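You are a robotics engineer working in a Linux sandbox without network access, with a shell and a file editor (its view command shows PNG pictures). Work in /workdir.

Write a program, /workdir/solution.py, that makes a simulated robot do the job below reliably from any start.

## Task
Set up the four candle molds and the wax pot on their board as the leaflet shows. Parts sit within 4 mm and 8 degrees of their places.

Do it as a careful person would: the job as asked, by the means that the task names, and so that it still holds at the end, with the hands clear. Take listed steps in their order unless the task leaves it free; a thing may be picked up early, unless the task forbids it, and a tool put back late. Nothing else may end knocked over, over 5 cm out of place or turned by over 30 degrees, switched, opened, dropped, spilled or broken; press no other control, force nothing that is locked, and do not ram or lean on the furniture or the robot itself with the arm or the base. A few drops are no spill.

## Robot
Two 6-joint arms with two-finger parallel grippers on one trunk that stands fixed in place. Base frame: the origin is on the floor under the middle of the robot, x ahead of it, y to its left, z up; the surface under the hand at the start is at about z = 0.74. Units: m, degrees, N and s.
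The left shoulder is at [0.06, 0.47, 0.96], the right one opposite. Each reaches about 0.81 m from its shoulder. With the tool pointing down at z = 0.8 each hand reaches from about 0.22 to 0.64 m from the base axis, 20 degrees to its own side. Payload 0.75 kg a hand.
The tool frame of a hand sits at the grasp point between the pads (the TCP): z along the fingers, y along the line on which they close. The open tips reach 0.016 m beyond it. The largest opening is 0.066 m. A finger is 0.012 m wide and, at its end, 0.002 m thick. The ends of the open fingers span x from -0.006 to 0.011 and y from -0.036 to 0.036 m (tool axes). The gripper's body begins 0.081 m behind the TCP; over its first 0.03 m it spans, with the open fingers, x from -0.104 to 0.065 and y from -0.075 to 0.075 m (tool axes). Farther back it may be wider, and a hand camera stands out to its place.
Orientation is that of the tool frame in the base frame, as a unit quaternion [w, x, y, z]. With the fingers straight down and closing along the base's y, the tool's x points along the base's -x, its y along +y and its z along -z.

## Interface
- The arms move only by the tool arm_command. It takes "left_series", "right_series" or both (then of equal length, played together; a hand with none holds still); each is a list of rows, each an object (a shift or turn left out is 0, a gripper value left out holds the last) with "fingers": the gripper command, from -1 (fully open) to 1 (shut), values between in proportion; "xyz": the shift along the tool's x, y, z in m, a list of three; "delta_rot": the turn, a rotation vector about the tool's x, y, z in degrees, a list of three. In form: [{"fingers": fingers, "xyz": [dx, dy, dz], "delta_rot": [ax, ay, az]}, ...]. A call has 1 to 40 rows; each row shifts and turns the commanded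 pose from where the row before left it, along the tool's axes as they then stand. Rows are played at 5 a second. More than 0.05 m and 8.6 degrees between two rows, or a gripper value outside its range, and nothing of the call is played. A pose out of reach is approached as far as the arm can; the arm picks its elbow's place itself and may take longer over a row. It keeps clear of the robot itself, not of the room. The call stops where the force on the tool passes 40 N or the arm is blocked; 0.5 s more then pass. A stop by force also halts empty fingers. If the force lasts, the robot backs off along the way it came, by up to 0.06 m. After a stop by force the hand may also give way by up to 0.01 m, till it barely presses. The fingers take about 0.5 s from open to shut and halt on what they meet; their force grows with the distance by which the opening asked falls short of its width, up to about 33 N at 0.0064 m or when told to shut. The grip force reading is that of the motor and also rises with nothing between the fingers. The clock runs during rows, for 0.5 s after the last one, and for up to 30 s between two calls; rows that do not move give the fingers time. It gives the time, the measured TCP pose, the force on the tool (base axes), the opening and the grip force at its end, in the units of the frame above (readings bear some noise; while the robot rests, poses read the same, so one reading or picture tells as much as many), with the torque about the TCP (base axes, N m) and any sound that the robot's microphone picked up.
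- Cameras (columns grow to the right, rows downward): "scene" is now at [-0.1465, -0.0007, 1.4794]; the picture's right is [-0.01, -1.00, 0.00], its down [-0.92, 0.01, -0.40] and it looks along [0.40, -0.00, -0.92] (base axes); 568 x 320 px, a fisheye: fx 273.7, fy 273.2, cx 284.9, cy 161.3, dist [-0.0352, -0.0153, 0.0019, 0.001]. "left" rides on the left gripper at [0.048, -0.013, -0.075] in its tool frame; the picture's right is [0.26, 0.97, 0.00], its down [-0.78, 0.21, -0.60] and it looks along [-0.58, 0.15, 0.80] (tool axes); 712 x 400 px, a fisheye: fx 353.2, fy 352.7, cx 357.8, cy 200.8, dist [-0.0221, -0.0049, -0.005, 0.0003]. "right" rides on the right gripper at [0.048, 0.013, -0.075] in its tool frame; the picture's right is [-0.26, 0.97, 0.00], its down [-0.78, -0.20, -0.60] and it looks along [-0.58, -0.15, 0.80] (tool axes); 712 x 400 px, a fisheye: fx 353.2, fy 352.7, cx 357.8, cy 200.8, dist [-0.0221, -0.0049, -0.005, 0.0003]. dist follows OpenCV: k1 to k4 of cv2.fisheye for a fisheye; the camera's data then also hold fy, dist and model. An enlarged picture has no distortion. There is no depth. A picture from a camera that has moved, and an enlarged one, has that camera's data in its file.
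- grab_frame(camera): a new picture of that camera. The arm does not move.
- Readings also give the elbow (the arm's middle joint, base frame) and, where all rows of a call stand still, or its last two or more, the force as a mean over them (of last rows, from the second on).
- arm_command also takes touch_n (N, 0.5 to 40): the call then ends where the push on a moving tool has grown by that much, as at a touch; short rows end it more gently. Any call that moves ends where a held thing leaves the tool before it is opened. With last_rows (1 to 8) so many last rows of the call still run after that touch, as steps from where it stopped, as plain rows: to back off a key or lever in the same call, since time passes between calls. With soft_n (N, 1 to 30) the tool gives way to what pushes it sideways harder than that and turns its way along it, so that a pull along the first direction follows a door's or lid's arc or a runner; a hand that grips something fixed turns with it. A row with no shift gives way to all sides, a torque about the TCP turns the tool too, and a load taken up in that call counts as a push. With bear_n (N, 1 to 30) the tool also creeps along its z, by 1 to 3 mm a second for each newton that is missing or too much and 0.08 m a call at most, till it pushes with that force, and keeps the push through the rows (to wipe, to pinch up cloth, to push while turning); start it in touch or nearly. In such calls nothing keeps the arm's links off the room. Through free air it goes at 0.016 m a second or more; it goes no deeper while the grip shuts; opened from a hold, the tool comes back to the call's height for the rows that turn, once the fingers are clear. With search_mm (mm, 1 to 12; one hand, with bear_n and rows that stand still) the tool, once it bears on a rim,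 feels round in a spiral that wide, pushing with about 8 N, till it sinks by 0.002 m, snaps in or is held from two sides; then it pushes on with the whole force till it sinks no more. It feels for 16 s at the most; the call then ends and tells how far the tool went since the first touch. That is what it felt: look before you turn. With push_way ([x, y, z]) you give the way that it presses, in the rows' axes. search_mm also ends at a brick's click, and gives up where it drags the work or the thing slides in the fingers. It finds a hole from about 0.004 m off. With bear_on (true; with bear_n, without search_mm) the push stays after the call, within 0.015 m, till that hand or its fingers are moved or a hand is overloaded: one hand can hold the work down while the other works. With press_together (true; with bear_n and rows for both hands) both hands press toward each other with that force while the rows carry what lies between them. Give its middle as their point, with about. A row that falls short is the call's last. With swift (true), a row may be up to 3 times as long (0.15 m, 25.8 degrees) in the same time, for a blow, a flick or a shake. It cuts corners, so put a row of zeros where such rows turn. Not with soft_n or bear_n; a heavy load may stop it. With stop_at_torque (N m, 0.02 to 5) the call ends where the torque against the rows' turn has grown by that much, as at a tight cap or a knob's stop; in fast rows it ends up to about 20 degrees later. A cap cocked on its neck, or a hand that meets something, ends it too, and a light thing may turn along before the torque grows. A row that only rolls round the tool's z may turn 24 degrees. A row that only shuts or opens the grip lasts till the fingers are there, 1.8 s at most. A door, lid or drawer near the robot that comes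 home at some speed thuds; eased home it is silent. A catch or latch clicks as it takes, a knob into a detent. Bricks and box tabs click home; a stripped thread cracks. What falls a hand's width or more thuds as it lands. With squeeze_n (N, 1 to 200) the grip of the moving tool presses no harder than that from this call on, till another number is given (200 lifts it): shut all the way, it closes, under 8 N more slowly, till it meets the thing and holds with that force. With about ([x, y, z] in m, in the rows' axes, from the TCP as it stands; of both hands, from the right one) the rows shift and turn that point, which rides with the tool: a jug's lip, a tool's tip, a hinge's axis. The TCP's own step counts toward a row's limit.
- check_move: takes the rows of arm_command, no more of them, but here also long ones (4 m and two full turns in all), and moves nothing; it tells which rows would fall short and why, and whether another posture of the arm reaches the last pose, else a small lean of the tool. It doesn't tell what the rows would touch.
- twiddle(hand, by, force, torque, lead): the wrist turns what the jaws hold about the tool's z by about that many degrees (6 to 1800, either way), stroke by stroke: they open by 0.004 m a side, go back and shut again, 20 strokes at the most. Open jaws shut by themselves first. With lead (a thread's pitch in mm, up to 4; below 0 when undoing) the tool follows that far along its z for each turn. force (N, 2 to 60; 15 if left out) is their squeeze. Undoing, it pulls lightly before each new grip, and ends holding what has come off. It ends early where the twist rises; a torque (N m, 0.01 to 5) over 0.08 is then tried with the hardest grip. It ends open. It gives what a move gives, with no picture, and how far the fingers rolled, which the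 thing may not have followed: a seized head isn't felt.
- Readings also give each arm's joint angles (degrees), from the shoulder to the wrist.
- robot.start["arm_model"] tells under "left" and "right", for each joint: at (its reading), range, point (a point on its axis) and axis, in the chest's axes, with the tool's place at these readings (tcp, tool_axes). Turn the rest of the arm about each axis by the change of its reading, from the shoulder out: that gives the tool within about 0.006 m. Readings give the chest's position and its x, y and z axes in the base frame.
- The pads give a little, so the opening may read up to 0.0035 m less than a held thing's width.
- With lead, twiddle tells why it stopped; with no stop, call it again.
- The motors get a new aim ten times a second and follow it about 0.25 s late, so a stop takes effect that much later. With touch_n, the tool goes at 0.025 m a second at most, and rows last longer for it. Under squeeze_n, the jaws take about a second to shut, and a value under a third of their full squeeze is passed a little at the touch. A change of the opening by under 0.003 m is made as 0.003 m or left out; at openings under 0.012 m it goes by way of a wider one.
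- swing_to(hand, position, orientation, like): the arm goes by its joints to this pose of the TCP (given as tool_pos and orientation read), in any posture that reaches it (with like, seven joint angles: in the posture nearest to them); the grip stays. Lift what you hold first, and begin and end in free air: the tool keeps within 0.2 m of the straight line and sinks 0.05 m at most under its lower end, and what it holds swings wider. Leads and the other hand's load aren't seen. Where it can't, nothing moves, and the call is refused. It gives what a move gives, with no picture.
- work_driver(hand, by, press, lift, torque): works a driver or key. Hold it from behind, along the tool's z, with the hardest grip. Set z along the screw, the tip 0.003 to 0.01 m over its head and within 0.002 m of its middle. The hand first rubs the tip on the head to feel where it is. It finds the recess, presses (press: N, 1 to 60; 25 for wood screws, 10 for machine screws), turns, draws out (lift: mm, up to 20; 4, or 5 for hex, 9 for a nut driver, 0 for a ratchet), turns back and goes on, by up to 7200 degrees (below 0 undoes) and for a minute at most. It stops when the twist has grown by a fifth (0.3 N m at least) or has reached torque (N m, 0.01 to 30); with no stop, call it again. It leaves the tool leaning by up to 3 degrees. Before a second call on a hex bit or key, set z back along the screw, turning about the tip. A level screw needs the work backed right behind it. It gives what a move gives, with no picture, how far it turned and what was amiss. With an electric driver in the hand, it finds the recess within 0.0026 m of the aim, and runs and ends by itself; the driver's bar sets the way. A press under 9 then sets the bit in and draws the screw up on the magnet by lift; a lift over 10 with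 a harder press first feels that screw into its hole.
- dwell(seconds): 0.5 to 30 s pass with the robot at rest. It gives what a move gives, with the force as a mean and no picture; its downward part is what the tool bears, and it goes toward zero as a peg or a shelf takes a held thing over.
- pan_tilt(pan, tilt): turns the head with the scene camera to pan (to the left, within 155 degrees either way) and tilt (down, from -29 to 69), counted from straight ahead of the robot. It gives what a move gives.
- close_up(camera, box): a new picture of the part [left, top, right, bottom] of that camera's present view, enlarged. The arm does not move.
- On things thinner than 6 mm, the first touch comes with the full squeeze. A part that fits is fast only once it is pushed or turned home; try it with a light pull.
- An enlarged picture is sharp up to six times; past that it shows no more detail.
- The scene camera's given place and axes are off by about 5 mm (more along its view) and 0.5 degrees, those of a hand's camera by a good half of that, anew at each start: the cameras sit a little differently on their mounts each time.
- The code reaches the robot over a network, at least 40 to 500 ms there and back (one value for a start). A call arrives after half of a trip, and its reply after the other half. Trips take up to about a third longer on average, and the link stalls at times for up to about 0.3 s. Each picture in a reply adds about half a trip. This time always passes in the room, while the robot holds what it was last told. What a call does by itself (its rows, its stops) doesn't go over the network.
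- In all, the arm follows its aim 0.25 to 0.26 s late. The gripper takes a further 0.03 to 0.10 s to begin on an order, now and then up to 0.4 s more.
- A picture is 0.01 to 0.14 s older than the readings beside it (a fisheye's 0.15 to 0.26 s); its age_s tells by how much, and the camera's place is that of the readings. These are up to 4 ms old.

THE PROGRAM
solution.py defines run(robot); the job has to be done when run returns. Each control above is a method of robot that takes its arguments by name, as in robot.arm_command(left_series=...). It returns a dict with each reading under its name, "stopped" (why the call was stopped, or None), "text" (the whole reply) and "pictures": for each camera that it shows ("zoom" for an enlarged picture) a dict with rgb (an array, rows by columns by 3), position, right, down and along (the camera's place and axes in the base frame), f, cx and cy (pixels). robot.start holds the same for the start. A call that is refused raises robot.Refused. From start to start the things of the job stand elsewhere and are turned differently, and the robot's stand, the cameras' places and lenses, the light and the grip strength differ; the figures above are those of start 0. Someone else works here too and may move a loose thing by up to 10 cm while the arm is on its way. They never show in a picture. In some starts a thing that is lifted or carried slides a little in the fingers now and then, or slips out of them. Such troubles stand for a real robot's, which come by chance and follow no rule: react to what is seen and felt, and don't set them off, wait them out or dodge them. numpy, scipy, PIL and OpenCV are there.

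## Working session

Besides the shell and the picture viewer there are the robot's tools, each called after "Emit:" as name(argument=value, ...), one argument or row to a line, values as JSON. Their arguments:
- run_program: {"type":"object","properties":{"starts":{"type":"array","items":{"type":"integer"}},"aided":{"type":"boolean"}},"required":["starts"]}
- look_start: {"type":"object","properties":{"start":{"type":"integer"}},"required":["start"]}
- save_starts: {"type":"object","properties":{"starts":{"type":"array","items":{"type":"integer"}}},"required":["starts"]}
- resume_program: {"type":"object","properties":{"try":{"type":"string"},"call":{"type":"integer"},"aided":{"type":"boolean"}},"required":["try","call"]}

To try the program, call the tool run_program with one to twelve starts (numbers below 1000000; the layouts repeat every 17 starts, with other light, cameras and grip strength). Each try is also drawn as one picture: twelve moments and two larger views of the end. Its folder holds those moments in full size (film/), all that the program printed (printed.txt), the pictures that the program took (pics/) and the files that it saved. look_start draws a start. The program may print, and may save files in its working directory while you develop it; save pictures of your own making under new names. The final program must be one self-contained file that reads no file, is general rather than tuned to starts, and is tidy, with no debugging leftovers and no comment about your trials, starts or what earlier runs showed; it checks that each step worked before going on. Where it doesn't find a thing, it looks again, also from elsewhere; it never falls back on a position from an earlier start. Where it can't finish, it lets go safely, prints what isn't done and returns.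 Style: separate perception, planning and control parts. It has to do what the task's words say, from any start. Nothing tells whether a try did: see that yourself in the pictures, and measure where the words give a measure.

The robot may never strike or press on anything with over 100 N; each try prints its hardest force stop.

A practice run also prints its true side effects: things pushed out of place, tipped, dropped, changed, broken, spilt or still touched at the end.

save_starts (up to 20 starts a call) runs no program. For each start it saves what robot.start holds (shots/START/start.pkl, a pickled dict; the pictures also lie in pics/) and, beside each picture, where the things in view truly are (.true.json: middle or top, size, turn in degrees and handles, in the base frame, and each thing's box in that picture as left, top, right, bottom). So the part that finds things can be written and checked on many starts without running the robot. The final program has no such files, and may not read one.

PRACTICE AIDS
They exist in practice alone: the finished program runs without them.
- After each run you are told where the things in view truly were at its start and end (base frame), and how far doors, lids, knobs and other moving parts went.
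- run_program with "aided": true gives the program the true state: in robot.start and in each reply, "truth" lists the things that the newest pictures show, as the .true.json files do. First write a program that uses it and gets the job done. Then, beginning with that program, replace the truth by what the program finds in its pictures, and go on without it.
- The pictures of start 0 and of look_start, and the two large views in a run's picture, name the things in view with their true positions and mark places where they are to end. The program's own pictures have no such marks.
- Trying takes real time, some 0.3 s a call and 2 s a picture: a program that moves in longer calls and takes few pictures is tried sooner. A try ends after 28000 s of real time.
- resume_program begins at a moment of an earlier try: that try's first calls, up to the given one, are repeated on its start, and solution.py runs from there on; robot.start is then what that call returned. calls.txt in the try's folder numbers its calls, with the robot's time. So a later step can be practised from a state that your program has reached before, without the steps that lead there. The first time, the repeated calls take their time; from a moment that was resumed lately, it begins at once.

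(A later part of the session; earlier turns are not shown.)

```bash
cd /workdir; cat src/21_models.py src/22_kinds.py
```

```text
# Hue range in degrees and saturation range, after white balance on the table.
COLOURS = {"wood": ((15, 48), (0.25, 1)), "green": ((80, 160), (0.2, 1)), "red": ((-15, 18), (0.45, 1)),
           "blue": ((190, 235), (0.3, 1)), "brass": ((32, 58), (0.4, 1)), "brown": ((5, 38), (0.2, 1))}

BOARD_TOP, BOARD_FLOOR = 28, 8
PILLAR_X, POCKET_XS, POT_X = -150, (-62, 6, 74), 152
RACK_SLOTS = (-63, -21, 21, 63)
FINGER_TIP = np.array([2.5, 0, 16]) * MM


def board_shape():
    shape = Shape("wood", 2.5).rectangle(200, 50, BOARD_TOP).rectangle(200, 50, 2).block(200, 50, 0, BOARD_TOP - 1.2)
    shape.spacing = 1.8
    shape.rectangle(30.6, 30.6, BOARD_TOP, PILLAR_X).rectangle(29.6, 29.6, BOARD_TOP - 1, PILLAR_X)
    shape.rectangle(24.95, 24.95, BOARD_TOP - 0.3, PILLAR_X)
    for side in (-1, 1):
        shape.rectangle(5.55, 20, BOARD_TOP + 0.15, PILLAR_X + side * 38.5)
    for x in POCKET_XS:
        shape.circle(22.1, BOARD_TOP, x)
    return shape.circle(28.4, BOARD_TOP, POT_X)


def rack_shape():
    shape, ends = Shape("wood", 2.0), [-99] + [y + side * 2.5 for y in RACK_SLOTS for side in (-1, 1)] + [81]
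    for low, high in zip(ends[::2], ends[1::2]):
        shape.rectangle(37.5, (high - low) / 2, 23, 0, (high + low) / 2)
    return shape.rectangle(37.5, 90, 0, 0, -9).uprights(37.5, 90, 0, 23, 0, -9).block(37.5, 90, 0, 22.5, 0, -9)


def leaflet_shape():
    sheet = [(0, -211, 0), (0, 211, 0), (150, 211, 260), (150, -211, 260)]
    return Shape(None, 6).loop(sheet).solid(sheet + [(150, -211, 0), (150, 211, 0)])


def with_funnel(shape, top):
    return shape.rectangle(5.3, 5.3, top).rectangle(2.5, 2.5, top - 2.8)


def seal_shape():
    return with_funnel(Shape("red", 1.2).box(24.6, 24.6, 0, 15).rectangle(23.6, 23.6, 16), 16)


def collar_shape():
    shape = Shape("green", 1.5).rectangle(34.5, 34.5, 0).rectangle(34.5, 34.5, 14).uprights(34.5, 34.5, 0, 14)
    shape.rectangle(23.5, 23.5, 14)
    for side in (-1, 1):
        shape.block(34.5, 5.5, 0, 14, 0, side * 29).block(5.5, 34.5, 0, 14, side * 29, 0)
    for i, j in QUADRANTS:
        for half_x, half_y, x, y in ((5, 2, i * 29.5, j * 10.5), (2, 5, j * 10.5, i * 29.5)):
            shape.rectangle(half_x, half_y, 23.3, x, y).uprights(half_x, half_y, 14, 23.3, x, y)
            shape.block(half_x, half_y, 14, 23.3, x, y)
    return shape


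def beam_shape(colour, half):
    """The bridge or a wick bar: a beam on two low feet, with a hole for the pin."""
    shape = Shape(colour, 1.2).rectangle(half, 8, 18).uprights(half, 8, 0, 18).block(half, 8, 4, 18)
    for side in (-1, 1):
        shape.line((5 - half, side * 8, 4), (half - 5, side * 8, 4))
        shape.rectangle(2.5, 8, 0, side * (half - 2.5)).block(2.5, 8, 0, 5, side * (half - 2.5))
    return with_funnel(shape, 18)


def long_pin_shape():
    return Shape(None, 1.2).rod((0, 0, 0), (0, 0, 99), 2).cylinder(7, 99, 113).circle(5, 115)


def short_pin_shape():
    return Shape("brass", 1.2).cylinder(17, 0, 2).rod((0, 0, 2), (0, 0, 79), 2).circle(2, 79)


def with_handle(shape):
    bends = ((27, 0, 61.4), (47.6, 0, 60.5), (47.6, 0, 31.4), (27, 0, 27.2))
    for start, end in zip(bends, bends[1:]):
        shape.rod(start, end, 2.6)
    return shape


def finger_edges(width):
    """The outline of both fingers as the hand's own camera sees them when they are wide open."""
    shape = Shape(None, 1.0)
    for side in (-1, 1):
        gap, mirror = np.array([0, width / MM / 2, 0]), np.array([1, side, 1])
        for start, end in (((7.4, 0, 16), (-2.4, 0, 16)), ((-2.4, 0, 16), (-18.1, 4.35, -28)),
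                           ((7.4, 2.28, 16), (14.8, 17.7, -20))):
            shape.line((gap + start) * mirror, (gap + end) * mirror)
    return shape


@lru_cache(maxsize=None)
def fingers_shape(width):
    blade = [(x, y, 16) for x in (-2.4, 7.4) for y in (0, 2.3)] + [(x, y, -41) for x in (-23, 19.5) for y in (5.3, 26.5)]
    root = [(x, y, z) for x, z in ((-23, -41), (20, -40), (28, -46), (28, -56), (21, -76), (-28, -76), (-28, -56))
            for y in (5, 27)]
    shape = Shape()
    for side, piece in itertools.product((-1, 1), (blade, root)):
        shape.solid((np.array(piece) + (0, width / MM / 2, 0)) * (1, side, 1))
    return shape


@lru_cache(maxsize=None)
def hand_shape(width):
    """The fingers at an opening, and with a little to spare the rail, the camera, the motor and the wrist."""
    shape = Shape()
    shape.solids += fingers_shape(width).solids
    shape.block(35, 81, -116, -72).block(21, 34, -104, -62, 50)
    return shape.block(47, 32, -154, -87, -63).block(40, 40, -239, -112)
DOWN = pose(turn=np.diag([-1.0, 1.0, -1.0]))
WIDEST = 66 * MM


@dataclass(eq=False)
class Grip:
    """A way to hold a part: the tool's pose in the part's frame, the width held and the opening to come and go with."""
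    tool: np.ndarray
    width: float
    opening: float
    cost: float


def grips(centre, width, across=0, tilts=range(-45, 46, 5), slants=(0,), cost=0.0):
    """Grips with the fingertips on both sides of a centre, closing along the part's y turned by across degrees.

    The hand is tilted about the line on which it closes, and perhaps slanted a little out of that line.
    """
    opening = min(WIDEST, (width + 14) * MM)
    return [Grip(pose(np.array(centre) * MM, (0, 0, (across + flip) * DEG)) @ DOWN @ pose(turn=(slant * DEG, 0, 0))
                 @ pose(turn=(0, tilt * DEG, 0)) @ pose(-FINGER_TIP), width * MM, opening, cost + (slant / 4) ** 2)
            for flip, tilt, slant in itertools.product((0, 180), tilts, slants)]


@dataclass(eq=False)
class Kind:
    """A kind of thing. It looks the same so many times in a turn as it has folds; a round one has none."""
    name: str
    shape: Shape
    folds: int
    grips: list = ()
    stands: bool = True

    def __post_init__(self):
        self.grips = [grip for grip in self.grips if
                      hand_shape(round(grip.opening, 3)).distance(carry(inverse(grip.tool), self.shape.skin)).min() > 2 * MM]

    def alike(self, where):
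        """The poses in which the thing looks as it does in this one."""
        count = self.folds or 24
        return np.array([where @ pose(turn=(0, 0, 2 * np.pi * i / count)) for i in range(count)])


def panel(name, width):
    steep = range(-70, 71, 10)
    by_faces = grips((0, 0, 87), 4) + grips((16, 0, 62), 4, tilts=steep, cost=3)
    by_edges = grips((0, 0, 90), width, 90, cost=2) + grips((0, 0, 62), width, 90, steep, cost=4)
    return Kind(name, Shape().box(width / 2, 2, 0, 100), 2, by_faces + by_edges, False)


BOARD = Kind("board", board_shape(), 1)
RACK = Kind("rack", rack_shape(), 1)
BLOCK = Kind("pin block", Shape("wood").box(22, 22, 0, 30), 4)
LEAFLET = Kind("leaflet", leaflet_shape(), 1)
SEAL = Kind("floor seal", seal_shape(), 4, grips((0, 0, 8), 49.2))
WIDE_PANEL, NARROW_PANEL = panel("wide panel", 59), panel("narrow panel", 49)
COLLAR = Kind("collar", collar_shape(), 4, grips((29.5, 0, 18.5), 25, tilts=range(-35, 36, 5)))
BRIDGE = Kind("bridge", beam_shape("green", 40), 2, grips((0, 0, 11), 16, slants=(0, -6, 6, -11, 11)))
LONG_PIN = Kind("long wick pin", long_pin_shape(), 0,
                grips((0, 0, 106), 14) + grips((0, 0, 86), 4, tilts=range(-80, 81, 10), cost=3), False)
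MOLD = Kind("votive mold", Shape().cylinder(20.6, 0.5, 50, 23).circle(20.1, 50), 0, grips((0, 0, 38), 45))
SHORT_PIN = Kind("short wick pin", short_pin_shape(), 0, grips((0, 0, 68), 4))
BAR = Kind("wick bar", beam_shape("brown", 29), 2, grips((0, 0, 11), 16) + grips((0, 0, 11), 58, 90, cost=2))
POT = Kind("wax pot", with_handle(Shape("blue").cylinder(27.4, 1.3, 70).circle(24.3, 70)), 1,
           grips((0, 0, 54), 54.8) + grips((0, 0, 54), 54.8, 30, cost=0.5) + grips((0, 0, 54), 54.8, -30, cost=0.5))
HANDLE, POT_BODY = with_handle(Shape("blue", 1.0)), Shape().cylinder(27.4, 0, 70)


@dataclass(eq=False)
class Place:
    """Where a part belongs in the board's frame.

    The gates are the heights above that seat at which it enters something on its way down, each with the places
    of the parts that it has to fit there.
    """
    kind: Kind
    seat: np.ndarray
    gates: dict


def leaflet_steps():
    """The places of all parts, in the leaflet's order."""
    def add(kind, x, y, z, yaw, gates):
        places.append(Place(kind, upright(x * MM, y * MM, z * MM, yaw * DEG), {h * MM: on for h, on in gates.items()}))
        return places[-1]

    places = []
    seal = add(SEAL, PILLAR_X, 0, BOARD_TOP, 0, {6: []})
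    wide = [add(WIDE_PANEL, PILLAR_X, y, BOARD_FLOOR, 0, {36: [seal], 20: []}) for y in (27.3, -27.3)]
    narrow = [add(NARROW_PANEL, PILLAR_X + x, 0, BOARD_FLOOR, 90, {100: wide, 20: []}) for x in (27.3, -27.3)]
    collar = add(COLLAR, PILLAR_X, 0, 98, 0, {10: wide + narrow})
    bridge = add(BRIDGE, PILLAR_X, 0, 108, 0, {13: [collar]})
    add(LONG_PIN, PILLAR_X, 0, 34, 0, {92: [bridge], 10: []})
    molds = [add(MOLD, x, 0, BOARD_FLOOR, 0, {20: []}) for x in POCKET_XS]
    pins = [add(SHORT_PIN, x, 0, 10, 0, {48: [mold]}) for x, mold in zip(POCKET_XS, molds)]
    for x, mold, pin in zip(POCKET_XS, molds, pins):
        add(BAR, x, 0, 54, 90, {32: [pin], 4: [mold]})
    add(POT, POT_X, 0, BOARD_FLOOR, 0, {20: []})
    return places
```

```bash
cd /workdir; cat src/30_view.py src/31_search.py
```

```text
# ======================================================================================================================
# Perception: pictures, and fitting models to them
# ======================================================================================================================


class View:
    """An enlarged picture, which has no distortion."""

    def __init__(self, picture):
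        self.rgb = cv2.GaussianBlur(picture["rgb"].astype(np.float32), (0, 0), 0.9)
        self.size = np.array(self.rgb.shape[1::-1])
        self.focal, self.centre = float(picture["f"]), np.array([picture["cx"], picture["cy"]], np.float32)
        self.read_pose = camera_pose(picture)
        self.white = white_of(picture["rgb"])
        self.masks, self.fields = {}, {}

    def project(self, points):
        return points[..., :2] / np.maximum(points[..., 2:], 1e-4) * self.focal + self.centre

    def normals(self, points, tangents):
        """Unit normals in the picture of edges that are given in the camera's frame."""
        along = tangents[..., :2] * points[..., 2:] - points[..., :2] * tangents[..., 2:]
        return unit(np.stack([along[..., 1], -along[..., 0]], axis=-1))

    def contains(self, points, border=4):
        pixels = self.project(points)
        return (points[..., 2] > 0.01) & ((pixels > border) & (pixels < self.size - 1 - border)).all(axis=-1)

    def mask(self, colour):
        """Which pixels have one of the COLOURS."""
        if colour not in self.masks:
            if "hsv" not in self.masks:
                self.masks["hsv"] = cv2.split(cv2.cvtColor(self.rgb / self.white / 255, cv2.COLOR_RGB2HSV))
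            hue, saturation, value = self.masks["hsv"]
            hues, saturations = COLOURS[colour]
            self.masks[colour] = (((hue - hues[0]) % 360 <= hues[1] - hues[0]) & (value > 0.06)
                                  & (saturation >= saturations[0]) & (saturation <= saturations[1])).astype(np.uint8)
        return self.masks[colour]

    def near(self, colour):
        """1 on and just beside pixels of the colour, else 0."""
        if colour is None:
            return np.ones(self.rgb.shape[:2], np.float32)
        return cv2.dilate(self.mask(colour), np.ones((7, 7), np.uint8)).astype(np.float32)

    def edge_field(self, colour, blur):
        """Edge directions as doubled angles, weighted by contrast and blurred; at half the picture's size."""
        blur = max(0.6, round(blur) / 2)
        if (colour, blur) not in self.fields:
            small = cv2.resize(self.rgb, None, fx=0.5, fy=0.5, interpolation=cv2.INTER_AREA)
            dx, dy = (cv2.Sobel(small, cv2.CV_32F, *order) / 8 for order in ((1, 0), (0, 1)))
            xx, yy, xy = (dx * dx).sum(axis=2), (dy * dy).sum(axis=2), (dx * dy).sum(axis=2)
            weight = self.near(colour)[::2, ::2] / (xx + yy + 8.0 ** 2) * max(1.0, blur)
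            self.fields = {(colour, blur): cv2.GaussianBlur(np.dstack([xx - yy, 2 * xy]) * weight[..., None], (0, 0), blur)}
        return self.fields[colour, blur]

    def agreement(self, points, tangents, poses, colour, blur):
        """How well the picture's edges agree with a thing's, for each of many poses of it in the camera's frame."""
        every, edge_field, scores = len(points) // 150 + 1, self.edge_field(colour, blur), []
        points, tangents = (np.c_[array, np.full(len(array), last)][::every].T.astype(np.float32)
                            for array, last in ((points, 1), (tangents, 0)))
        lens = np.c_[np.diag([self.focal / 2, self.focal / 2, 0])[:, :2], np.r_[(self.centre - 0.5) / 2, 1]]
        for chunk in np.array_split(poses, len(poses) // 300 + 1):
            rows = np.ascontiguousarray((lens @ chunk[:, :3]).transpose(1, 0, 2), np.float32).reshape(-1, 4)
            (x, y, depth), (dx, dy, dz) = ((rows @ array).reshape(3, len(chunk), -1) for array in (points, tangents))
            depth = np.maximum(depth, 1e-4)
            x, y = x / depth, y / depth
            dx, dy = dx - x * dz, dy - y * dz
            found = cv2.remap(edge_field, x, y, cv2.INTER_LINEAR)
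            xx, yy = dx * dx, dy * dy
            scores.append(((found[..., 0] * (yy - xx) - found[..., 1] * 2 * dx * dy) / (xx + yy + 1e-6)).mean(axis=1))
        return np.concatenate(scores)

    def edges_across(self, pixels, normals, reach, colour):
        """Offsets and weights of the strongest edges on lines of the given reach through the pixels."""
        offsets = np.arange(-reach - 2, reach + 3)
        lines = pixels[:, None] + offsets[None, :, None] * normals[:, None]
        sideways = (normals[:, ::-1] * (1, -1))[:, None]
        profile = np.mean([sample(self.rgb, lines + k * sideways) for k in (-2.5, 0, 2.5)], axis=0)
        slope = np.linalg.norm(profile[:, 2:] - profile[:, :-2], axis=2) / 2
        before, here, after = slope[:, :-2], slope[:, 1:-1], slope[:, 2:]
        strength = np.where((here > before) & (here >= after) & (here > 1.3), here, 0)
        strength = strength * sample(self.near(colour), lines[:, 2:-2])
        exact = offsets[2:-2] + np.clip(0.5 * (before - after) / np.minimum(before - 2 * here + after, -1e-6), -1, 1)
        best = np.argsort(-strength, axis=1)[:, :5]
        strength = np.take_along_axis(strength, best, axis=1)
        return np.take_along_axis(exact, best, axis=1), strength / (strength + 4.0)


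def camera_pose(picture):
    axes = Rotation.from_matrix(np.column_stack([picture["right"], picture["down"], picture["along"]]))
    return pose(picture["position"], axes.as_matrix())


def sample(image, pixels):
    return cv2.remap(image, pixels.astype(np.float32), None, cv2.INTER_LINEAR, borderMode=cv2.BORDER_REPLICATE)


def white_of(rgb):
    """The colour cast of a picture, from its greyish pixels."""
    pixels = rgb[::4, ::4].reshape(-1, 3).astype(np.float32) + 1
    grey = pixels[(pixels.min(axis=1) > 0.8 * pixels.max(axis=1)) & (pixels.min(axis=1) > 70)]
    return np.median(grey / grey.mean(axis=1, keepdims=True), axis=0) if len(grey) > 200 else np.ones(3, np.float32)


class Lens:
    """The fisheye of one camera, for choosing the part of its view to enlarge."""

    def __init__(self, picture):
        self.matrix = np.array([[picture["f"], 0, picture["cx"]], [0, picture["fy"], picture["cy"]], [0, 0, 1]], float)
        self.distortion, self.size = np.array(picture["dist"], float), np.array(picture["rgb"].shape[1::-1])

    def project(self, points):
        flat = points[:, :2] / np.maximum(points[:, 2:], 0.01)
        return cv2.fisheye.distortPoints(flat[None], self.matrix, self.distortion)[0]

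    def contains(self, points):
        pixels = self.project(points)
        return ((pixels > 5) & (pixels < self.size - 5)).all(axis=1)

    def box_round(self, points, margin):
        """A square within the picture round points in the camera's frame, with a margin in pixels."""
        pixels = np.clip(self.project(points), 0, self.size)
        side = int(np.clip(np.ptp(pixels, axis=0).max() + 2 * margin, self.size[0] / 5, self.size[1]))
        left, top = np.clip((pixels.min(axis=0) + pixels.max(axis=0) - side) / 2, 0, self.size - side).astype(int)
        return [int(left), int(top), int(left) + side, int(top) + side]


@dataclass(eq=False)
class Body:
    """A camera or a thing."""
    pose: np.ndarray
    shape: Shape = None


class Rider:
    """Something that keeps its place on another body."""

    def __init__(self, carrier, place, shape):
        self.carrier, self.place, self.shape = carrier, place, shape

    @property
    def pose(self):
        return self.carrier.pose @ self.place


class Doubt:
    """How far a body may be from its present pose: standard deviations along and about the axes of a pivot."""

    def __init__(self, body, pivot, deviations):
        self.hinge, self.pivot, self.deviations = inverse(body.pose) @ pivot, pivot, deviations

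    def rows(self, body):
        """Weighted equations that draw the body back to where it was."""
        return (step_transfer(self.hinge) / self.deviations[:, None],
                step_between(body.pose @ self.hinge, self.pivot) / self.deviations)


def sliding(thing, shift, turn, tilt=0.05):
    """The doubt about a thing that may have slid by millimetres, and turned or tilted by degrees, where it stands."""
    return Doubt(thing, pose(thing.pose[:3, 3]), spread((shift, shift, 0.2), (tilt, tilt, turn)))


class Sighting:
    """The edges of one thing in one picture."""

    def __init__(self, view, camera, thing, blockers=()):
        self.view, self.camera, self.thing, self.blockers = view, camera, thing, blockers
        self.pick_edges()

    def relative(self):
        return inverse(self.camera.pose) @ self.thing.pose

    def pick_edges(self, most=420):
        """Takes the model's edge points that should be visible from where the camera is thought to be."""
        relative = self.relative()
        points, tangents = self.thing.shape.edges(inverse(relative)[:3, 3])
        seen = carry(relative, points)
        end_on = np.abs((unit(seen) * (tangents @ relative[:3, :3].T)).sum(axis=1)) > 0.995
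        keep = np.flatnonzero(self.view.contains(seen) & ~end_on)
        for other in self.blockers:
            if other is not self.thing and len(keep):
                into_other = inverse(other.pose)
                there = carry(into_other @ self.thing.pose, points[keep])
                keep = keep[~other.shape.hides(carry(into_other, self.camera.pose[:3, 3]), there, 0.6 * MM)]
        self.in_sight = len(keep) / max(1, (~end_on).sum())
        keep = keep[::len(keep) // most + 1]
        self.points, self.tangents = points[keep], tangents[keep]

    def scale(self):
        """Pixels to the metre at the thing."""
        return self.view.focal / np.median(carry(self.relative(), self.points)[:, 2])

    def sweep(self, pivot, ranges, stride):
        """The motion of the thing, within ranges along and about the pivot's axes, that best matches the picture."""
        if len(self.points) < 12:
            return np.eye(4)
        points = carry(inverse(pivot) @ self.thing.pose, self.points)
        levers = np.array([np.linalg.norm(np.delete(points, axis, axis=1), axis=1).mean() for axis in range(3)])
        motions = pivot @ grid_of_steps(ranges, np.r_[[stride] * 3, stride / (levers + MM)]) @ inverse(pivot)
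        poses = inverse(self.camera.pose) @ motions @ self.thing.pose
        scores = self.view.agreement(self.points, self.tangents, poses, self.thing.shape.colour, stride * self.scale())
        return motions[scores.argmax()]

    def agreement(self):
        if len(self.points) < 12:
            return 0.0
        return self.view.agreement(self.points, self.tangents, self.relative()[None], self.thing.shape.colour, 1)[0]

    def measure(self, reach):
        """Looks for edges within reach (in pixels) of where the model's edges fall."""
        relative = self.relative()
        seen = carry(relative, self.points)
        self.pixels = self.view.project(seen)
        self.normals = self.view.normals(seen, self.tangents @ relative[:3, :3].T)
        self.offsets, self.weights = self.view.edges_across(self.pixels, self.normals, reach, self.thing.shape.colour)

    def misfit(self, tolerance):
        """For each model point the way to its likeliest edge, in pixels, and how far that match is trusted."""
        moved = ((self.view.project(carry(self.relative(), self.points)) - self.pixels) * self.normals).sum(axis=1)
        gaps = self.offsets - moved[:, None]
        trust = self.weights / (1 + (gaps / tolerance) ** 2) ** 2
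        best = trust.argmax(axis=1)[:, None]
        return np.take_along_axis(gaps, best, axis=1)[:, 0], np.take_along_axis(trust, best, axis=1)[:, 0]

    def slopes(self):
        """How the edges move, in pixels, with a step of the camera and with a step of the thing."""
        relative = self.relative()
        seen = carry(relative, self.points)
        pull = np.c_[self.normals, -(self.normals * seen[:, :2]).sum(axis=1) / seen[:, 2]] * self.view.focal
        pull /= seen[:, 2:]
        local = pull @ relative[:3, :3]
        return -np.c_[pull, np.cross(seen, pull)], np.c_[local, np.cross(self.points, local)]

    def support(self):
        """The share of the model's visible edge points that lie on an edge of the picture."""
        self.pick_edges()
        if len(self.points) < 12:
            return 0.0
        self.measure(4)
        limit = max(1.2, 0.3 * MM * self.scale())
        return float(((np.abs(self.offsets) < limit) & (self.weights > 0.3)).any(axis=1).mean())

    def merit(self):
        """How surely the thing is there, from 0 to 1. It counts against it where it is hidden."""
        return (self.support() + self.agreement()) / 2 * (1 + self.in_sight) / 2


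def fit(sightings, doubts, reaches=(1.5 * MM, 0.7 * MM, 0.4 * MM)):
    """Moves the doubted bodies so that the models' edges meet those in the pictures; gives each one's covariance."""
    place = {body: slice(6 * i, 6 * i + 6) for i, body in enumerate(doubts)}
    for reach in reaches:
        for sighting in sightings:
            sighting.pick_edges()
        pixels = {sighting: max(1.5, reach * sighting.scale()) for sighting in sightings if len(sighting.points) >= 6}
        for sighting in pixels:
            sighting.measure(int(1.5 * pixels[sighting]) + 2)
        for tightness in (1.0, 0.8, 0.65, 0.5):
            rows, gaps = [], []
            for body, doubt in doubts.items():
                rows.append(np.zeros((6, 6 * len(doubts))))
                rows[-1][:, place[body]], gap = doubt.rows(body)
                gaps.append(gap)
            for sighting in pixels:
                gap, trust = sighting.misfit(max(1.0, tightness * pixels[sighting]))
                weight = np.sqrt(trust) / max(1.5, 0.4 * MM * sighting.scale())
                rows.append(np.zeros((len(gap), 6 * len(doubts))))
                gaps.append(gap * weight)
                for body, slope in zip((sighting.camera, sighting.thing), sighting.slopes()):
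                    if body in place:
                        rows[-1][:, place[body]] = slope * weight[:, None]
            rows = np.vstack(rows)
            covariance = np.linalg.inv(rows.T @ rows)
            step = covariance @ rows.T @ np.concatenate(gaps)
            for body in doubts:
                body.pose = nudged(body.pose, step[place[body]])
    return {body: covariance[place[body], place[body]] for body in doubts}


def step_transfer(relative):
    """Turns a small step of a frame into the step of another frame that rides on it at the relative pose."""
    back = relative[:3, :3].T
    lever = np.cross(relative[:3, 3], np.eye(3))
    return np.block([[back, back @ lever], [np.zeros((3, 3)), back]])


def grid_of_steps(ranges, strides):
    """Poses for all steps (x, y, z and turns about them) on a grid within the ranges."""
    axes = [np.arange(-(count := int(r / s + 0.5)), count + 1) * s for r, s in zip(ranges, strides)]
    steps = np.stack(np.meshgrid(*axes, indexing="ij"), axis=-1).reshape(-1, 6)
    poses = np.tile(np.eye(4), (len(steps), 1, 1))
    poses[:, :3, :3] = Rotation.from_rotvec(steps[:, 3:]).as_matrix()
    poses[:, :3, 3] = steps[:, :3]
    return poses
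# ======================================================================================================================
# Perception: searching the table
# ======================================================================================================================

TABLE_LOW, TABLE_HIGH = np.array([0.2, -0.7]), np.array([0.85, 0.7])


class Thing:
    def __init__(self, kind, where):
        self.kind, self.shape, self.pose = kind, kind.shape, where

    def middle(self):
        return carry(self.pose, self.shape.middle)

    def corners(self):
        return carry(self.pose, self.shape.corners)

    def skin(self):
        return carry(self.pose, self.shape.skin)

    def distance(self, points):
        return self.shape.distance(carry(inverse(self.pose), points))

    def overlaps(self, other):
        return np.linalg.norm(self.middle() - other.middle()) < 24 * MM or other.distance(self.skin()).min() < -1.5 * MM


def likely_spots(view, camera, shape, stride, known):
    """Points on the table that are free of known things and where the picture has the shape's colour nearby."""
    spots = np.stack(np.meshgrid(*map(np.arange, TABLE_LOW, TABLE_HIGH, (stride, stride))), axis=-1).reshape(-1, 2)
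    spots = np.c_[spots, np.full(len(spots), TABLE_Z + min(shape.size[2] / 2, 12 * MM))]
    seen = carry(inverse(camera.pose), spots)
    keep, radius = view.contains(seen), shape.size[:2].min() / 2
    if shape.colour:
        to_colour = cv2.distanceTransform(1 - cv2.medianBlur(view.mask(shape.colour), 3), cv2.DIST_L2, 3)
        x, y = np.clip(view.project(seen), 0, view.size - 1).astype(int).T
        keep &= to_colour[y, x] * seen[:, 2] / view.focal < 0.7 * radius + stride
    spots = spots[keep]
    for other in known:
        spots = spots[other.distance(spots) > min(0.7 * radius, 12 * MM)]
    return spots[:, :2]


def rough_poses(view, camera, kind, rest, stride, known):
    """Poses of a thing, resting as given, on a grid over the table, and their agreement with the picture."""
    shape, poses, scores = kind.shape, [np.zeros((0, 4, 4))], [np.zeros(0)]
    spots, into_camera = likely_spots(view, camera, shape, stride, known), inverse(camera.pose)
    cells, cell_of = np.unique((spots / (50 * stride)).round(), axis=0, return_inverse=True)
    folds = kind.folds if lean_of(rest) < 0.1 else 1
    turns = int(4 * shape.size.max() / 2 / stride / folds) if folds else 1
    for cell in range(len(cells)):
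        here = spots[cell_of.ravel() == cell]
        blur = 0.7 * stride * view.focal / np.linalg.norm(np.r_[here.mean(axis=0), TABLE_Z] - camera.pose[:3, 3])
        for yaw in np.arange(turns) * 2 * np.pi / turns / max(folds, 1):
            typical = upright(*here.mean(axis=0), TABLE_Z, yaw) @ rest
            tried = np.tile(typical, (len(here), 1, 1))
            tried[:, :2, 3] += here - here.mean(axis=0)
            edges = shape.edges(carry(inverse(typical), camera.pose[:3, 3]), 150)
            agreement = view.agreement(*edges, into_camera @ tried, shape.colour, blur)
            best = np.argsort(-agreement)[:30]
            poses.append(tried[best])
            scores.append(agreement[best])
    return np.vstack(poses), np.concatenate(scores)


def turn_handle(view, camera, pot):
    """Turns a pot about its axis to where its handle is seen."""
    def seen(turned):
        handle = Sighting(view, camera, Body(turned, HANDLE), [Body(turned, POT_BODY)])
        return (handle.support() - 0.3) * len(handle.points)

    pot.pose = max((nudged(pot.pose, (0, 0, 0, 0, 0, turn * DEG)) for turn in range(0, 360, 4)), key=seen)


def search(views, camera, kind, count, known, rests=(np.eye(4),)):
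    """Up to count things of a kind that rest on the table apart from the known ones, each with its merit."""
    stride, guesses, found = np.clip(kind.shape.size.max() / 22, 3 * MM, 12 * MM), [], []
    for view, rest in itertools.product(views, rests):
        poses, scores = rough_poses(view, camera, kind, rest, stride, known)
        for _ in range(2 * count + 3 if len(scores) else 0):
            best = poses[scores.argmax()]
            guesses.append((scores.max(), view, Thing(kind, best)))
            turned = np.abs(poses[:, :3, :3] - best[:3, :3]).max(axis=(1, 2)) > 0.5
            scores[(np.linalg.norm(poses[:, :3, 3] - best[:3, 3], axis=1) < 4 * stride) & ~turned] = 0
    for _, view, thing in sorted(guesses, key=lambda guess: -guess[0])[:3 * count + 4]:
        sighting = Sighting(view, camera, thing, known)
        fit([sighting], {thing: sliding(thing, 2 * stride / MM, 10)}, (stride, 0.6 * stride, 0.4 * stride))
        found.append((sighting.merit(), sighting))
    chosen = {}
    for merit, sighting in sorted(found, key=lambda pair: -pair[0]):
        thing = sighting.thing
        if len(chosen) < count and not any(thing.overlaps(other) for other in [*known, *chosen]):
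            if kind is POT:
                turn_handle(sighting.view, camera, thing)
                fit([sighting], {thing: sliding(thing, 1, 5)})
            chosen[thing] = merit
    return chosen
```

```bash
cd /workdir; cat src/32_eyes.py src/40_kin.py
```

```text
# ======================================================================================================================
# Perception: keeping track of the scene
# ======================================================================================================================

INVENTORY = {RACK: 1, BLOCK: 1, POT: 1, SEAL: 1, COLLAR: 1, BRIDGE: 1, SHORT_PIN: 3, BAR: 3, MOLD: 3}
PANEL_FACE = np.array(list(itertools.product((-15, 0, 15), (0,), (80, 90)))) * MM
STRIPS = ((0.16, 0.66), (-0.28, 0.32), (-0.64, -0.14))


class Trouble(Exception):
    """A step didn't work."""


class Scene:
    """What is known of the things on the table."""

    def __init__(self):
        self.board, self.others, self.placed, self.vacated = None, [], {}, []

    def things(self):
        return [self.board, *self.placed.values(), *self.others]

    def loose(self, kind):
        return [thing for thing in self.others if thing.kind is kind]

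    def seat(self, place):
        return self.board.pose @ place.seat

    def cloud(self, without=None):
        return np.vstack([thing.skin() for thing in self.things() if thing is not without])


class Eyes:
    """Takes pictures and brings the scene and the arms' calibrations up to date with them."""

    def __init__(self, link, scene):
        self.link, self.scene, self.head = link, scene, None
        self.lenses = {name: Lens(picture) for name, picture in link.readings["pictures"].items()}

    def view(self, name, camera, points, margin):
        box = self.lenses[name].box_round(carry(inverse(camera.pose), points), margin)
        return View(self.link.call("close_up", camera=name, box=box)["pictures"]["zoom"])

    def survey(self):
        """Finds, from the head, the board and everything that isn't in its place yet."""
        if self.head is None:
            self.link.call("pan_tilt", pan=0, tilt=50)
            self.head = Body(camera_pose(self.link.call("grab_frame", camera="scene")["pictures"]["scene"]))
        views = [self.view("scene", self.head, np.array(list(itertools.product((0.24, 0.78), ys, (0.74, 0.8)))), 0)
                 for ys in STRIPS]
        self.find_board(views)
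        scene = self.scene
        scene.others = [self.find_leaflet(views[1])]
        for kind, count in INVENTORY.items():
            count -= sum(part.kind is kind for part in scene.placed.values())
            found = search(views, self.head, kind, count, scene.things()) if count else {}
            scene.others += [thing for thing, merit in found.items() if merit > 0.3]
            if kind is RACK or kind is BLOCK:
                scene.others += self.find_in_holder(views, scene.others[-1])

    def find_board(self, views):
        scene = self.scene
        board = next(iter(search(views[1:2], self.head, BOARD, 1, [])))
        doubts = {board: sliding(board, 20, 5)}
        if scene.board is None:
            doubts[self.head] = Doubt(self.head, self.head.pose, spread((4, 4, 7), 0.5))
        fit([Sighting(view, self.head, board) for view in views], doubts, (4 * MM, 2 * MM, 1 * MM))
        if scene.board is None:
            scene.board = board

    def find_leaflet(self, view):
        leaflet = Thing(LEAFLET, upright(0.76, 0, TABLE_Z))
        sighting = Sighting(view, self.head, leaflet)
        leaflet.pose = sighting.sweep(leaflet.pose, spread((160, 250, 0), (0, 0, 30)), 10 * MM) @ leaflet.pose
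        fit([sighting], {leaflet: sliding(leaflet, 20, 5)}, (10 * MM, 5 * MM, 3 * MM))
        return leaflet

    def find_in_holder(self, views, holder):
        """The long pin in its block, or the panels in the rack, of which the narrow ones are the dark ones."""
        if holder.kind is BLOCK:
            found = [Thing(LONG_PIN, raised(holder.pose, 4 * MM))]
        else:
            slots = sorted((holder.pose @ pose((0, y * MM, 4 * MM)) for y in RACK_SLOTS),
                           key=lambda slot: self.brightness(views, carry(slot, PANEL_FACE)))
            found = [Thing(kind, slot) for kind, slot in zip([NARROW_PANEL] * 2 + [WIDE_PANEL] * 2, slots)]
        for part in found:
            sightings = [Sighting(view, self.head, part, [holder, *found]) for view in views]
            fit(sightings, {part: sliding(part, 2, 1, 1)}, (3 * MM, 2 * MM, 1 * MM))
        return found

    def brightness(self, views, points):
        seen = carry(inverse(self.head.pose), points)
        view = max(views, key=lambda view: view.contains(seen).sum())
        return np.median(sample(view.rgb, view.project(seen)[None]).mean(axis=2))

    def find_mount(self, arm):
        """Measures where the hand's camera sits, from how it sees the open fingers."""
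        camera, fingers = Body(arm.mount), Body(np.eye(4), finger_edges(WIDEST))
        sighting = Sighting(self.view(arm.side, camera, fingers.shape.points[::8] * (1, 0.5, 1), 200), camera, fingers)
        doubts = {camera: Doubt(camera, camera.pose, spread(3, 0.3))}
        camera.pose = inverse(sighting.sweep(np.eye(4), spread(9, 0), 1 * MM)) @ camera.pose
        fit([sighting], doubts, (1 * MM, 0.5 * MM, 0.3 * MM))
        if sighting.support() < 0.8:
            raise Trouble(f"the {arm.side} camera doesn't see its fingers")
        arm.mount = camera.pose

    def hand_view(self, arm, points, margin):
        """The hand's camera, its picture of the points, and all that may hide something in it."""
        camera, tool = Body(arm.tool() @ arm.mount), inverse(arm.mount)
        blockers = [thing for thing in self.scene.things() if thing is not arm.load]
        blockers.append(Rider(camera, tool, fingers_shape(round(arm.width(), 3))))
        return camera, self.view(arm.side, camera, points, margin), blockers

    def calibrate(self, arm):
        """Learns from a look at the board how far the arm's readings are off; tells whether the board was seen."""
        board = self.scene.board
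        camera, view, blockers = self.hand_view(arm, carry(board.pose, board.shape.points[::20]), 200)
        sighting = Sighting(view, camera, board, blockers)
        doubt = arm.calibration.deviations(arm.angles())
        turn = np.clip(3 * np.linalg.norm(doubt[3:]) / DEG, 2.5, 9)
        for about_camera, ranges, stride in ((True, spread(0, turn), 3 * MM), (False, spread((9, 9, 12), (2, 2, 1)), 3 * MM),
                                             (False, spread((3, 3, 4), 0.7), 1 * MM)):
            pivot = camera.pose if about_camera else pose(carry(board.pose, sighting.points.mean(axis=0)))
            camera.pose = inverse(sighting.sweep(pivot, ranges, stride)) @ camera.pose
            sighting.pick_edges()
        covariance = fit([sighting], {camera: Doubt(camera, camera.pose, spread(15, 4))},
                         (3 * MM, 2 * MM, 1.2 * MM, 0.7 * MM, 0.4 * MM))[camera]
        seen = sighting.support() > 0.7
        if seen:
            to_tool = step_transfer(inverse(arm.mount))
            arm.calibration.learn(arm.angles(), camera.pose @ inverse(arm.mount), to_tool @ covariance @ to_tool.T)
        return seen

    def find_part(self, arm, part, tilt):
        """Finds a part near its known pose, from the hand that is to take it."""
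        camera, view, blockers = self.hand_view(arm, part.corners(), 60)
        sighting = Sighting(view, camera, part, blockers)
        doubts = {camera: Doubt(camera, arm.tool(), spread(1.5, 0.3)), part: sliding(part, 8, 8, tilt)}
        turn = 9 if part.kind.folds else 0
        for ranges, stride in ((spread((14, 14, 4), (0, 0, turn)), 2 * MM), (spread((2, 2, 3), (0, 0, turn / 3)), 0.7 * MM)):
            part.pose = sighting.sweep(pose(part.pose[:3, 3]), ranges, stride) @ part.pose
            sighting.pick_edges()
        fit([sighting], doubts)
        if sighting.support() < 0.4:
            raise Trouble(f"the {part.kind.name} isn't where it was")
        arm.correct(camera.pose @ inverse(arm.mount))

    def find_load(self, arm, camera, view, blockers):
        """Finds how the part sits in the fingers."""
        load, tips = arm.load, arm.tool() @ pose(FINGER_TIP)
        sighting = Sighting(view, camera, load, blockers[-1:])
        doubts = {load: Doubt(load, tips, spread((2, 0.4, 2), (1.5, 4, 1.5)))}
        for ranges, stride in ((spread((4, 0, 6), (3, 9, 0)), 1.5 * MM), (spread((1.5, 0.6, 1.5), (1.5, 2, 2)), 0.6 * MM)):
            load.pose = sighting.sweep(tips, ranges, stride) @ load.pose
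            sighting.pick_edges()
        fit([sighting], doubts, (1 * MM, 0.6 * MM, 0.35 * MM))
        if sighting.support() < 0.35:
            raise Trouble(f"the {load.kind.name} isn't in the hand")
        arm.hold = inverse(arm.tool()) @ load.pose

    def check_load(self, arm):
        self.find_load(arm, *self.hand_view(arm, arm.load.corners(), 50))

    def watch(self, arm, spot, parts):
        """Finds where the hand and its load are beside the board, and how some parts stand on it, round a spot."""
        points = np.vstack([spot + np.array(list(itertools.product((-0.05, 0.05), (-0.05, 0.05), (0,)))),
                            *(part.corners() for part in [*parts, arm.load] if part)])
        camera, view, blockers = self.hand_view(arm, points, 25)
        if arm.load:
            self.find_load(arm, camera, view, blockers)
            blockers.append(Rider(camera, inverse(arm.mount) @ arm.hold, arm.load.shape))
        sightings = [Sighting(view, camera, thing, blockers) for thing in (self.scene.board, *parts)]
        doubts = {camera: Doubt(camera, arm.tool(), spread(1.5, 0.25)), **{part: sliding(part, 1, 2, 1) for part in parts}}
        camera.pose = inverse(sightings[0].sweep(pose(spot), spread((4, 4, 3), (0, 0, 0.5)), 0.8 * MM)) @ camera.pose
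        fit(sightings, doubts, (1.2 * MM, 0.7 * MM, 0.4 * MM))
        if sightings[0].support() < 0.4:
            raise Trouble("the board isn't where it was")
        arm.correct(camera.pose @ inverse(arm.mount))
        return [sighting.support() for sighting in sightings[1:]]
# ======================================================================================================================
# Kinematics
# ======================================================================================================================


def tool_pose(reply, side):
    w, x, y, z = reply[side + "_orientation"]
    return pose(reply[side + "_tool_pos"], Rotation.from_quat([x, y, z, w]).as_matrix())


class Chain:
    """The joints of one arm. Angles are in radians and leave out the joint that is locked."""

    def __init__(self, start, side):
        model = start["arm_model"][side]
        chest = pose(start["chest position"], np.array(start["chest axes"]).T)
        self.moving = [i for i, (low, high) in enumerate(model["range"]) if high > low]
        self.rest = np.array(model["at"])[self.moving] * DEG
        self.low, self.high = np.array(model["range"])[self.moving].T * DEG
        self.points = carry(chest, np.array(model["point"])[self.moving])
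        self.axes = unit(np.array(model["axis"])[self.moving] @ chest[:3, :3].T)
        self.tool = chest @ pose(model["tcp"], Rotation.from_matrix(np.array(model["tool_axes"]).T).as_matrix())
        self.measure_links()

    def links(self, angles):
        """The tool's pose, and the joints' points and axes, at these angles."""
        frame, points, axes = np.eye(4), np.empty((6, 3)), np.empty((6, 3))
        for i, (point, axis, change) in enumerate(zip(self.points, self.axes, angles - self.rest)):
            points[i], axes[i] = frame[:3, :3] @ point + frame[:3, 3], frame[:3, :3] @ axis
            turn = rotation(axis * change)
            frame = frame @ pose(point - turn @ point, turn)
        return frame @ self.tool, points, axes

    def forward(self, angles):
        return self.links(angles)[0]

    def jacobian(self, angles):
        """The tool's pose, and how it shifts and turns in the base's axes with each joint."""
        tool, points, axes = self.links(angles)
        return tool, np.hstack([np.cross(axes, tool[:3, 3] - points), axes]).T

    def measure_links(self):
        """Finds the measures that the closed-form inverse needs, from the posture with a level forearm."""
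        tool, points, axes = self.links(np.array([0, 0, 90, 0, 90, 0]) * DEG)
        self.shoulder, self.upper_arm = points[1], (points[2] - points[1])[[0, 2]]
        self.forearm, self.hand = np.linalg.norm(points[4] - points[2]), np.linalg.norm(tool[:3, 3] - points[4])
        self.signs = np.sign(axes[np.arange(6), [2, 1, 1, 0, 1, 2]]) * (1, 1, 1, 1, 1, -1)

    def solve(self, tools):
        """Joint angles, with the elbow up and the wrist bent down, for one or many poses; NaN if out of reach."""
        wrist = tools[..., :3, 3] - self.hand * tools[..., :3, 2] - self.shoulder
        out, up = np.hypot(wrist[..., 0], wrist[..., 1]), wrist[..., 2]
        span, upper = np.hypot(out, up), np.linalg.norm(self.upper_arm)
        opening = (upper ** 2 + span ** 2 - self.forearm ** 2) / (2 * upper * span)
        rise = np.arctan2(up, out) + np.arccos(np.where(np.abs(opening) < 1, opening, np.nan))
        pan = np.arctan2(wrist[..., 1], wrist[..., 0])
        lift = np.arctan2(self.upper_arm[1], self.upper_arm[0]) - rise
        pitch = np.arctan2(upper * np.sin(rise) - up, out - upper * np.cos(rise))
        along = np.stack([np.cos(pan) * np.cos(pitch), np.sin(pan) * np.cos(pitch), -np.sin(pitch)], axis=-1)
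        side = np.stack([-np.sin(pan), np.cos(pan), 0 * pan], axis=-1)
        seen = np.stack([along, side, np.cross(along, side)], axis=-2) @ tools[..., :3, :3]
        roll = np.arctan2(seen[..., 1, 2], -seen[..., 2, 2])
        bend = np.arccos(np.clip(seen[..., 0, 2], -1, 1))
        spin = np.arctan2(seen[..., 0, 1], -seen[..., 0, 0])
        return np.stack([pan, lift, pitch - lift + np.pi / 2, roll, bend, spin], axis=-1) * self.signs

    def weight_torques(self, angles):
        """The torque of the arm's own weight about each joint."""
        tool, points, axes = self.links(angles)
        ends = np.vstack([points[1:], tool[:3, 3]])
        centres = ends[:-1] + np.array([0.75, 0.5, 0.5, 0.4, 0.0])[:, None] * np.diff(ends, axis=0)
        centres[-1] = carry(tool, (-0.005, 0, -0.115))
        forces = np.outer((0.8, 0.32, 0.41, 0.12, 0.6), (0, 0, -9.81))
        return np.array([axes[i] @ np.cross(centres - points[i], forces)[max(0, i - 1):].sum(axis=0) for i in range(6)])


class Calibration:
    """Where a hand truly is at given joint readings, as learned from pictures.

    The readings are taken to be off by a shift of the base, an offset of each joint and a small step of the tool.
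    """
    DEVIATIONS = np.r_[[8 * MM] * 3, [2 * DEG] * 6, spread(0.7, 0.3)]
    UNEXPLAINED = np.diag(spread(0.5, 0.12) ** 2)

    def __init__(self, chain):
        self.chain, self.errors, self.samples = chain, np.zeros(15), []
        self.covariance = np.diag(self.DEVIATIONS ** 2)

    def forward(self, angles):
        return shifted(nudged(self.chain.forward(angles + self.errors[3:9]), self.errors[9:]), self.errors[:3])

    def solve(self, tools):
        step = inverse(nudged(np.eye(4), self.errors[9:]))
        return self.chain.solve(pose(-self.errors[:3]) @ tools @ step) - self.errors[3:9]

    def slopes(self, angles):
        """How the tool steps with each of the errors."""
        tool, jacobian = self.chain.jacobian(angles + self.errors[3:9])
        into_tool = np.kron(np.eye(2), tool[:3, :3].T)
        return np.c_[into_tool[:, :3], into_tool @ jacobian, np.eye(6)]

    def deviations(self, angles):
        """How far the tool may be from where it is reckoned to be."""
        slopes = self.slopes(angles)
        return np.sqrt(np.diag(slopes @ self.covariance @ slopes.T + self.UNEXPLAINED))

    def learn(self, angles, seen, covariance):
        """Takes in that the tool was seen at a pose while its joints read these angles."""
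        self.samples.append((angles, seen, np.linalg.inv(covariance + self.UNEXPLAINED)))
        for _ in range(3):
            known, pull = np.diag(self.DEVIATIONS ** -2.0), -self.errors * self.DEVIATIONS ** -2.0
            for angles, seen, weight in self.samples:
                slopes = self.slopes(angles)
                known = known + slopes.T @ weight @ slopes
                pull = pull + slopes.T @ weight @ step_between(self.forward(angles), seen)
            self.covariance = np.linalg.inv(known)
            self.errors = self.errors + self.covariance @ pull
```

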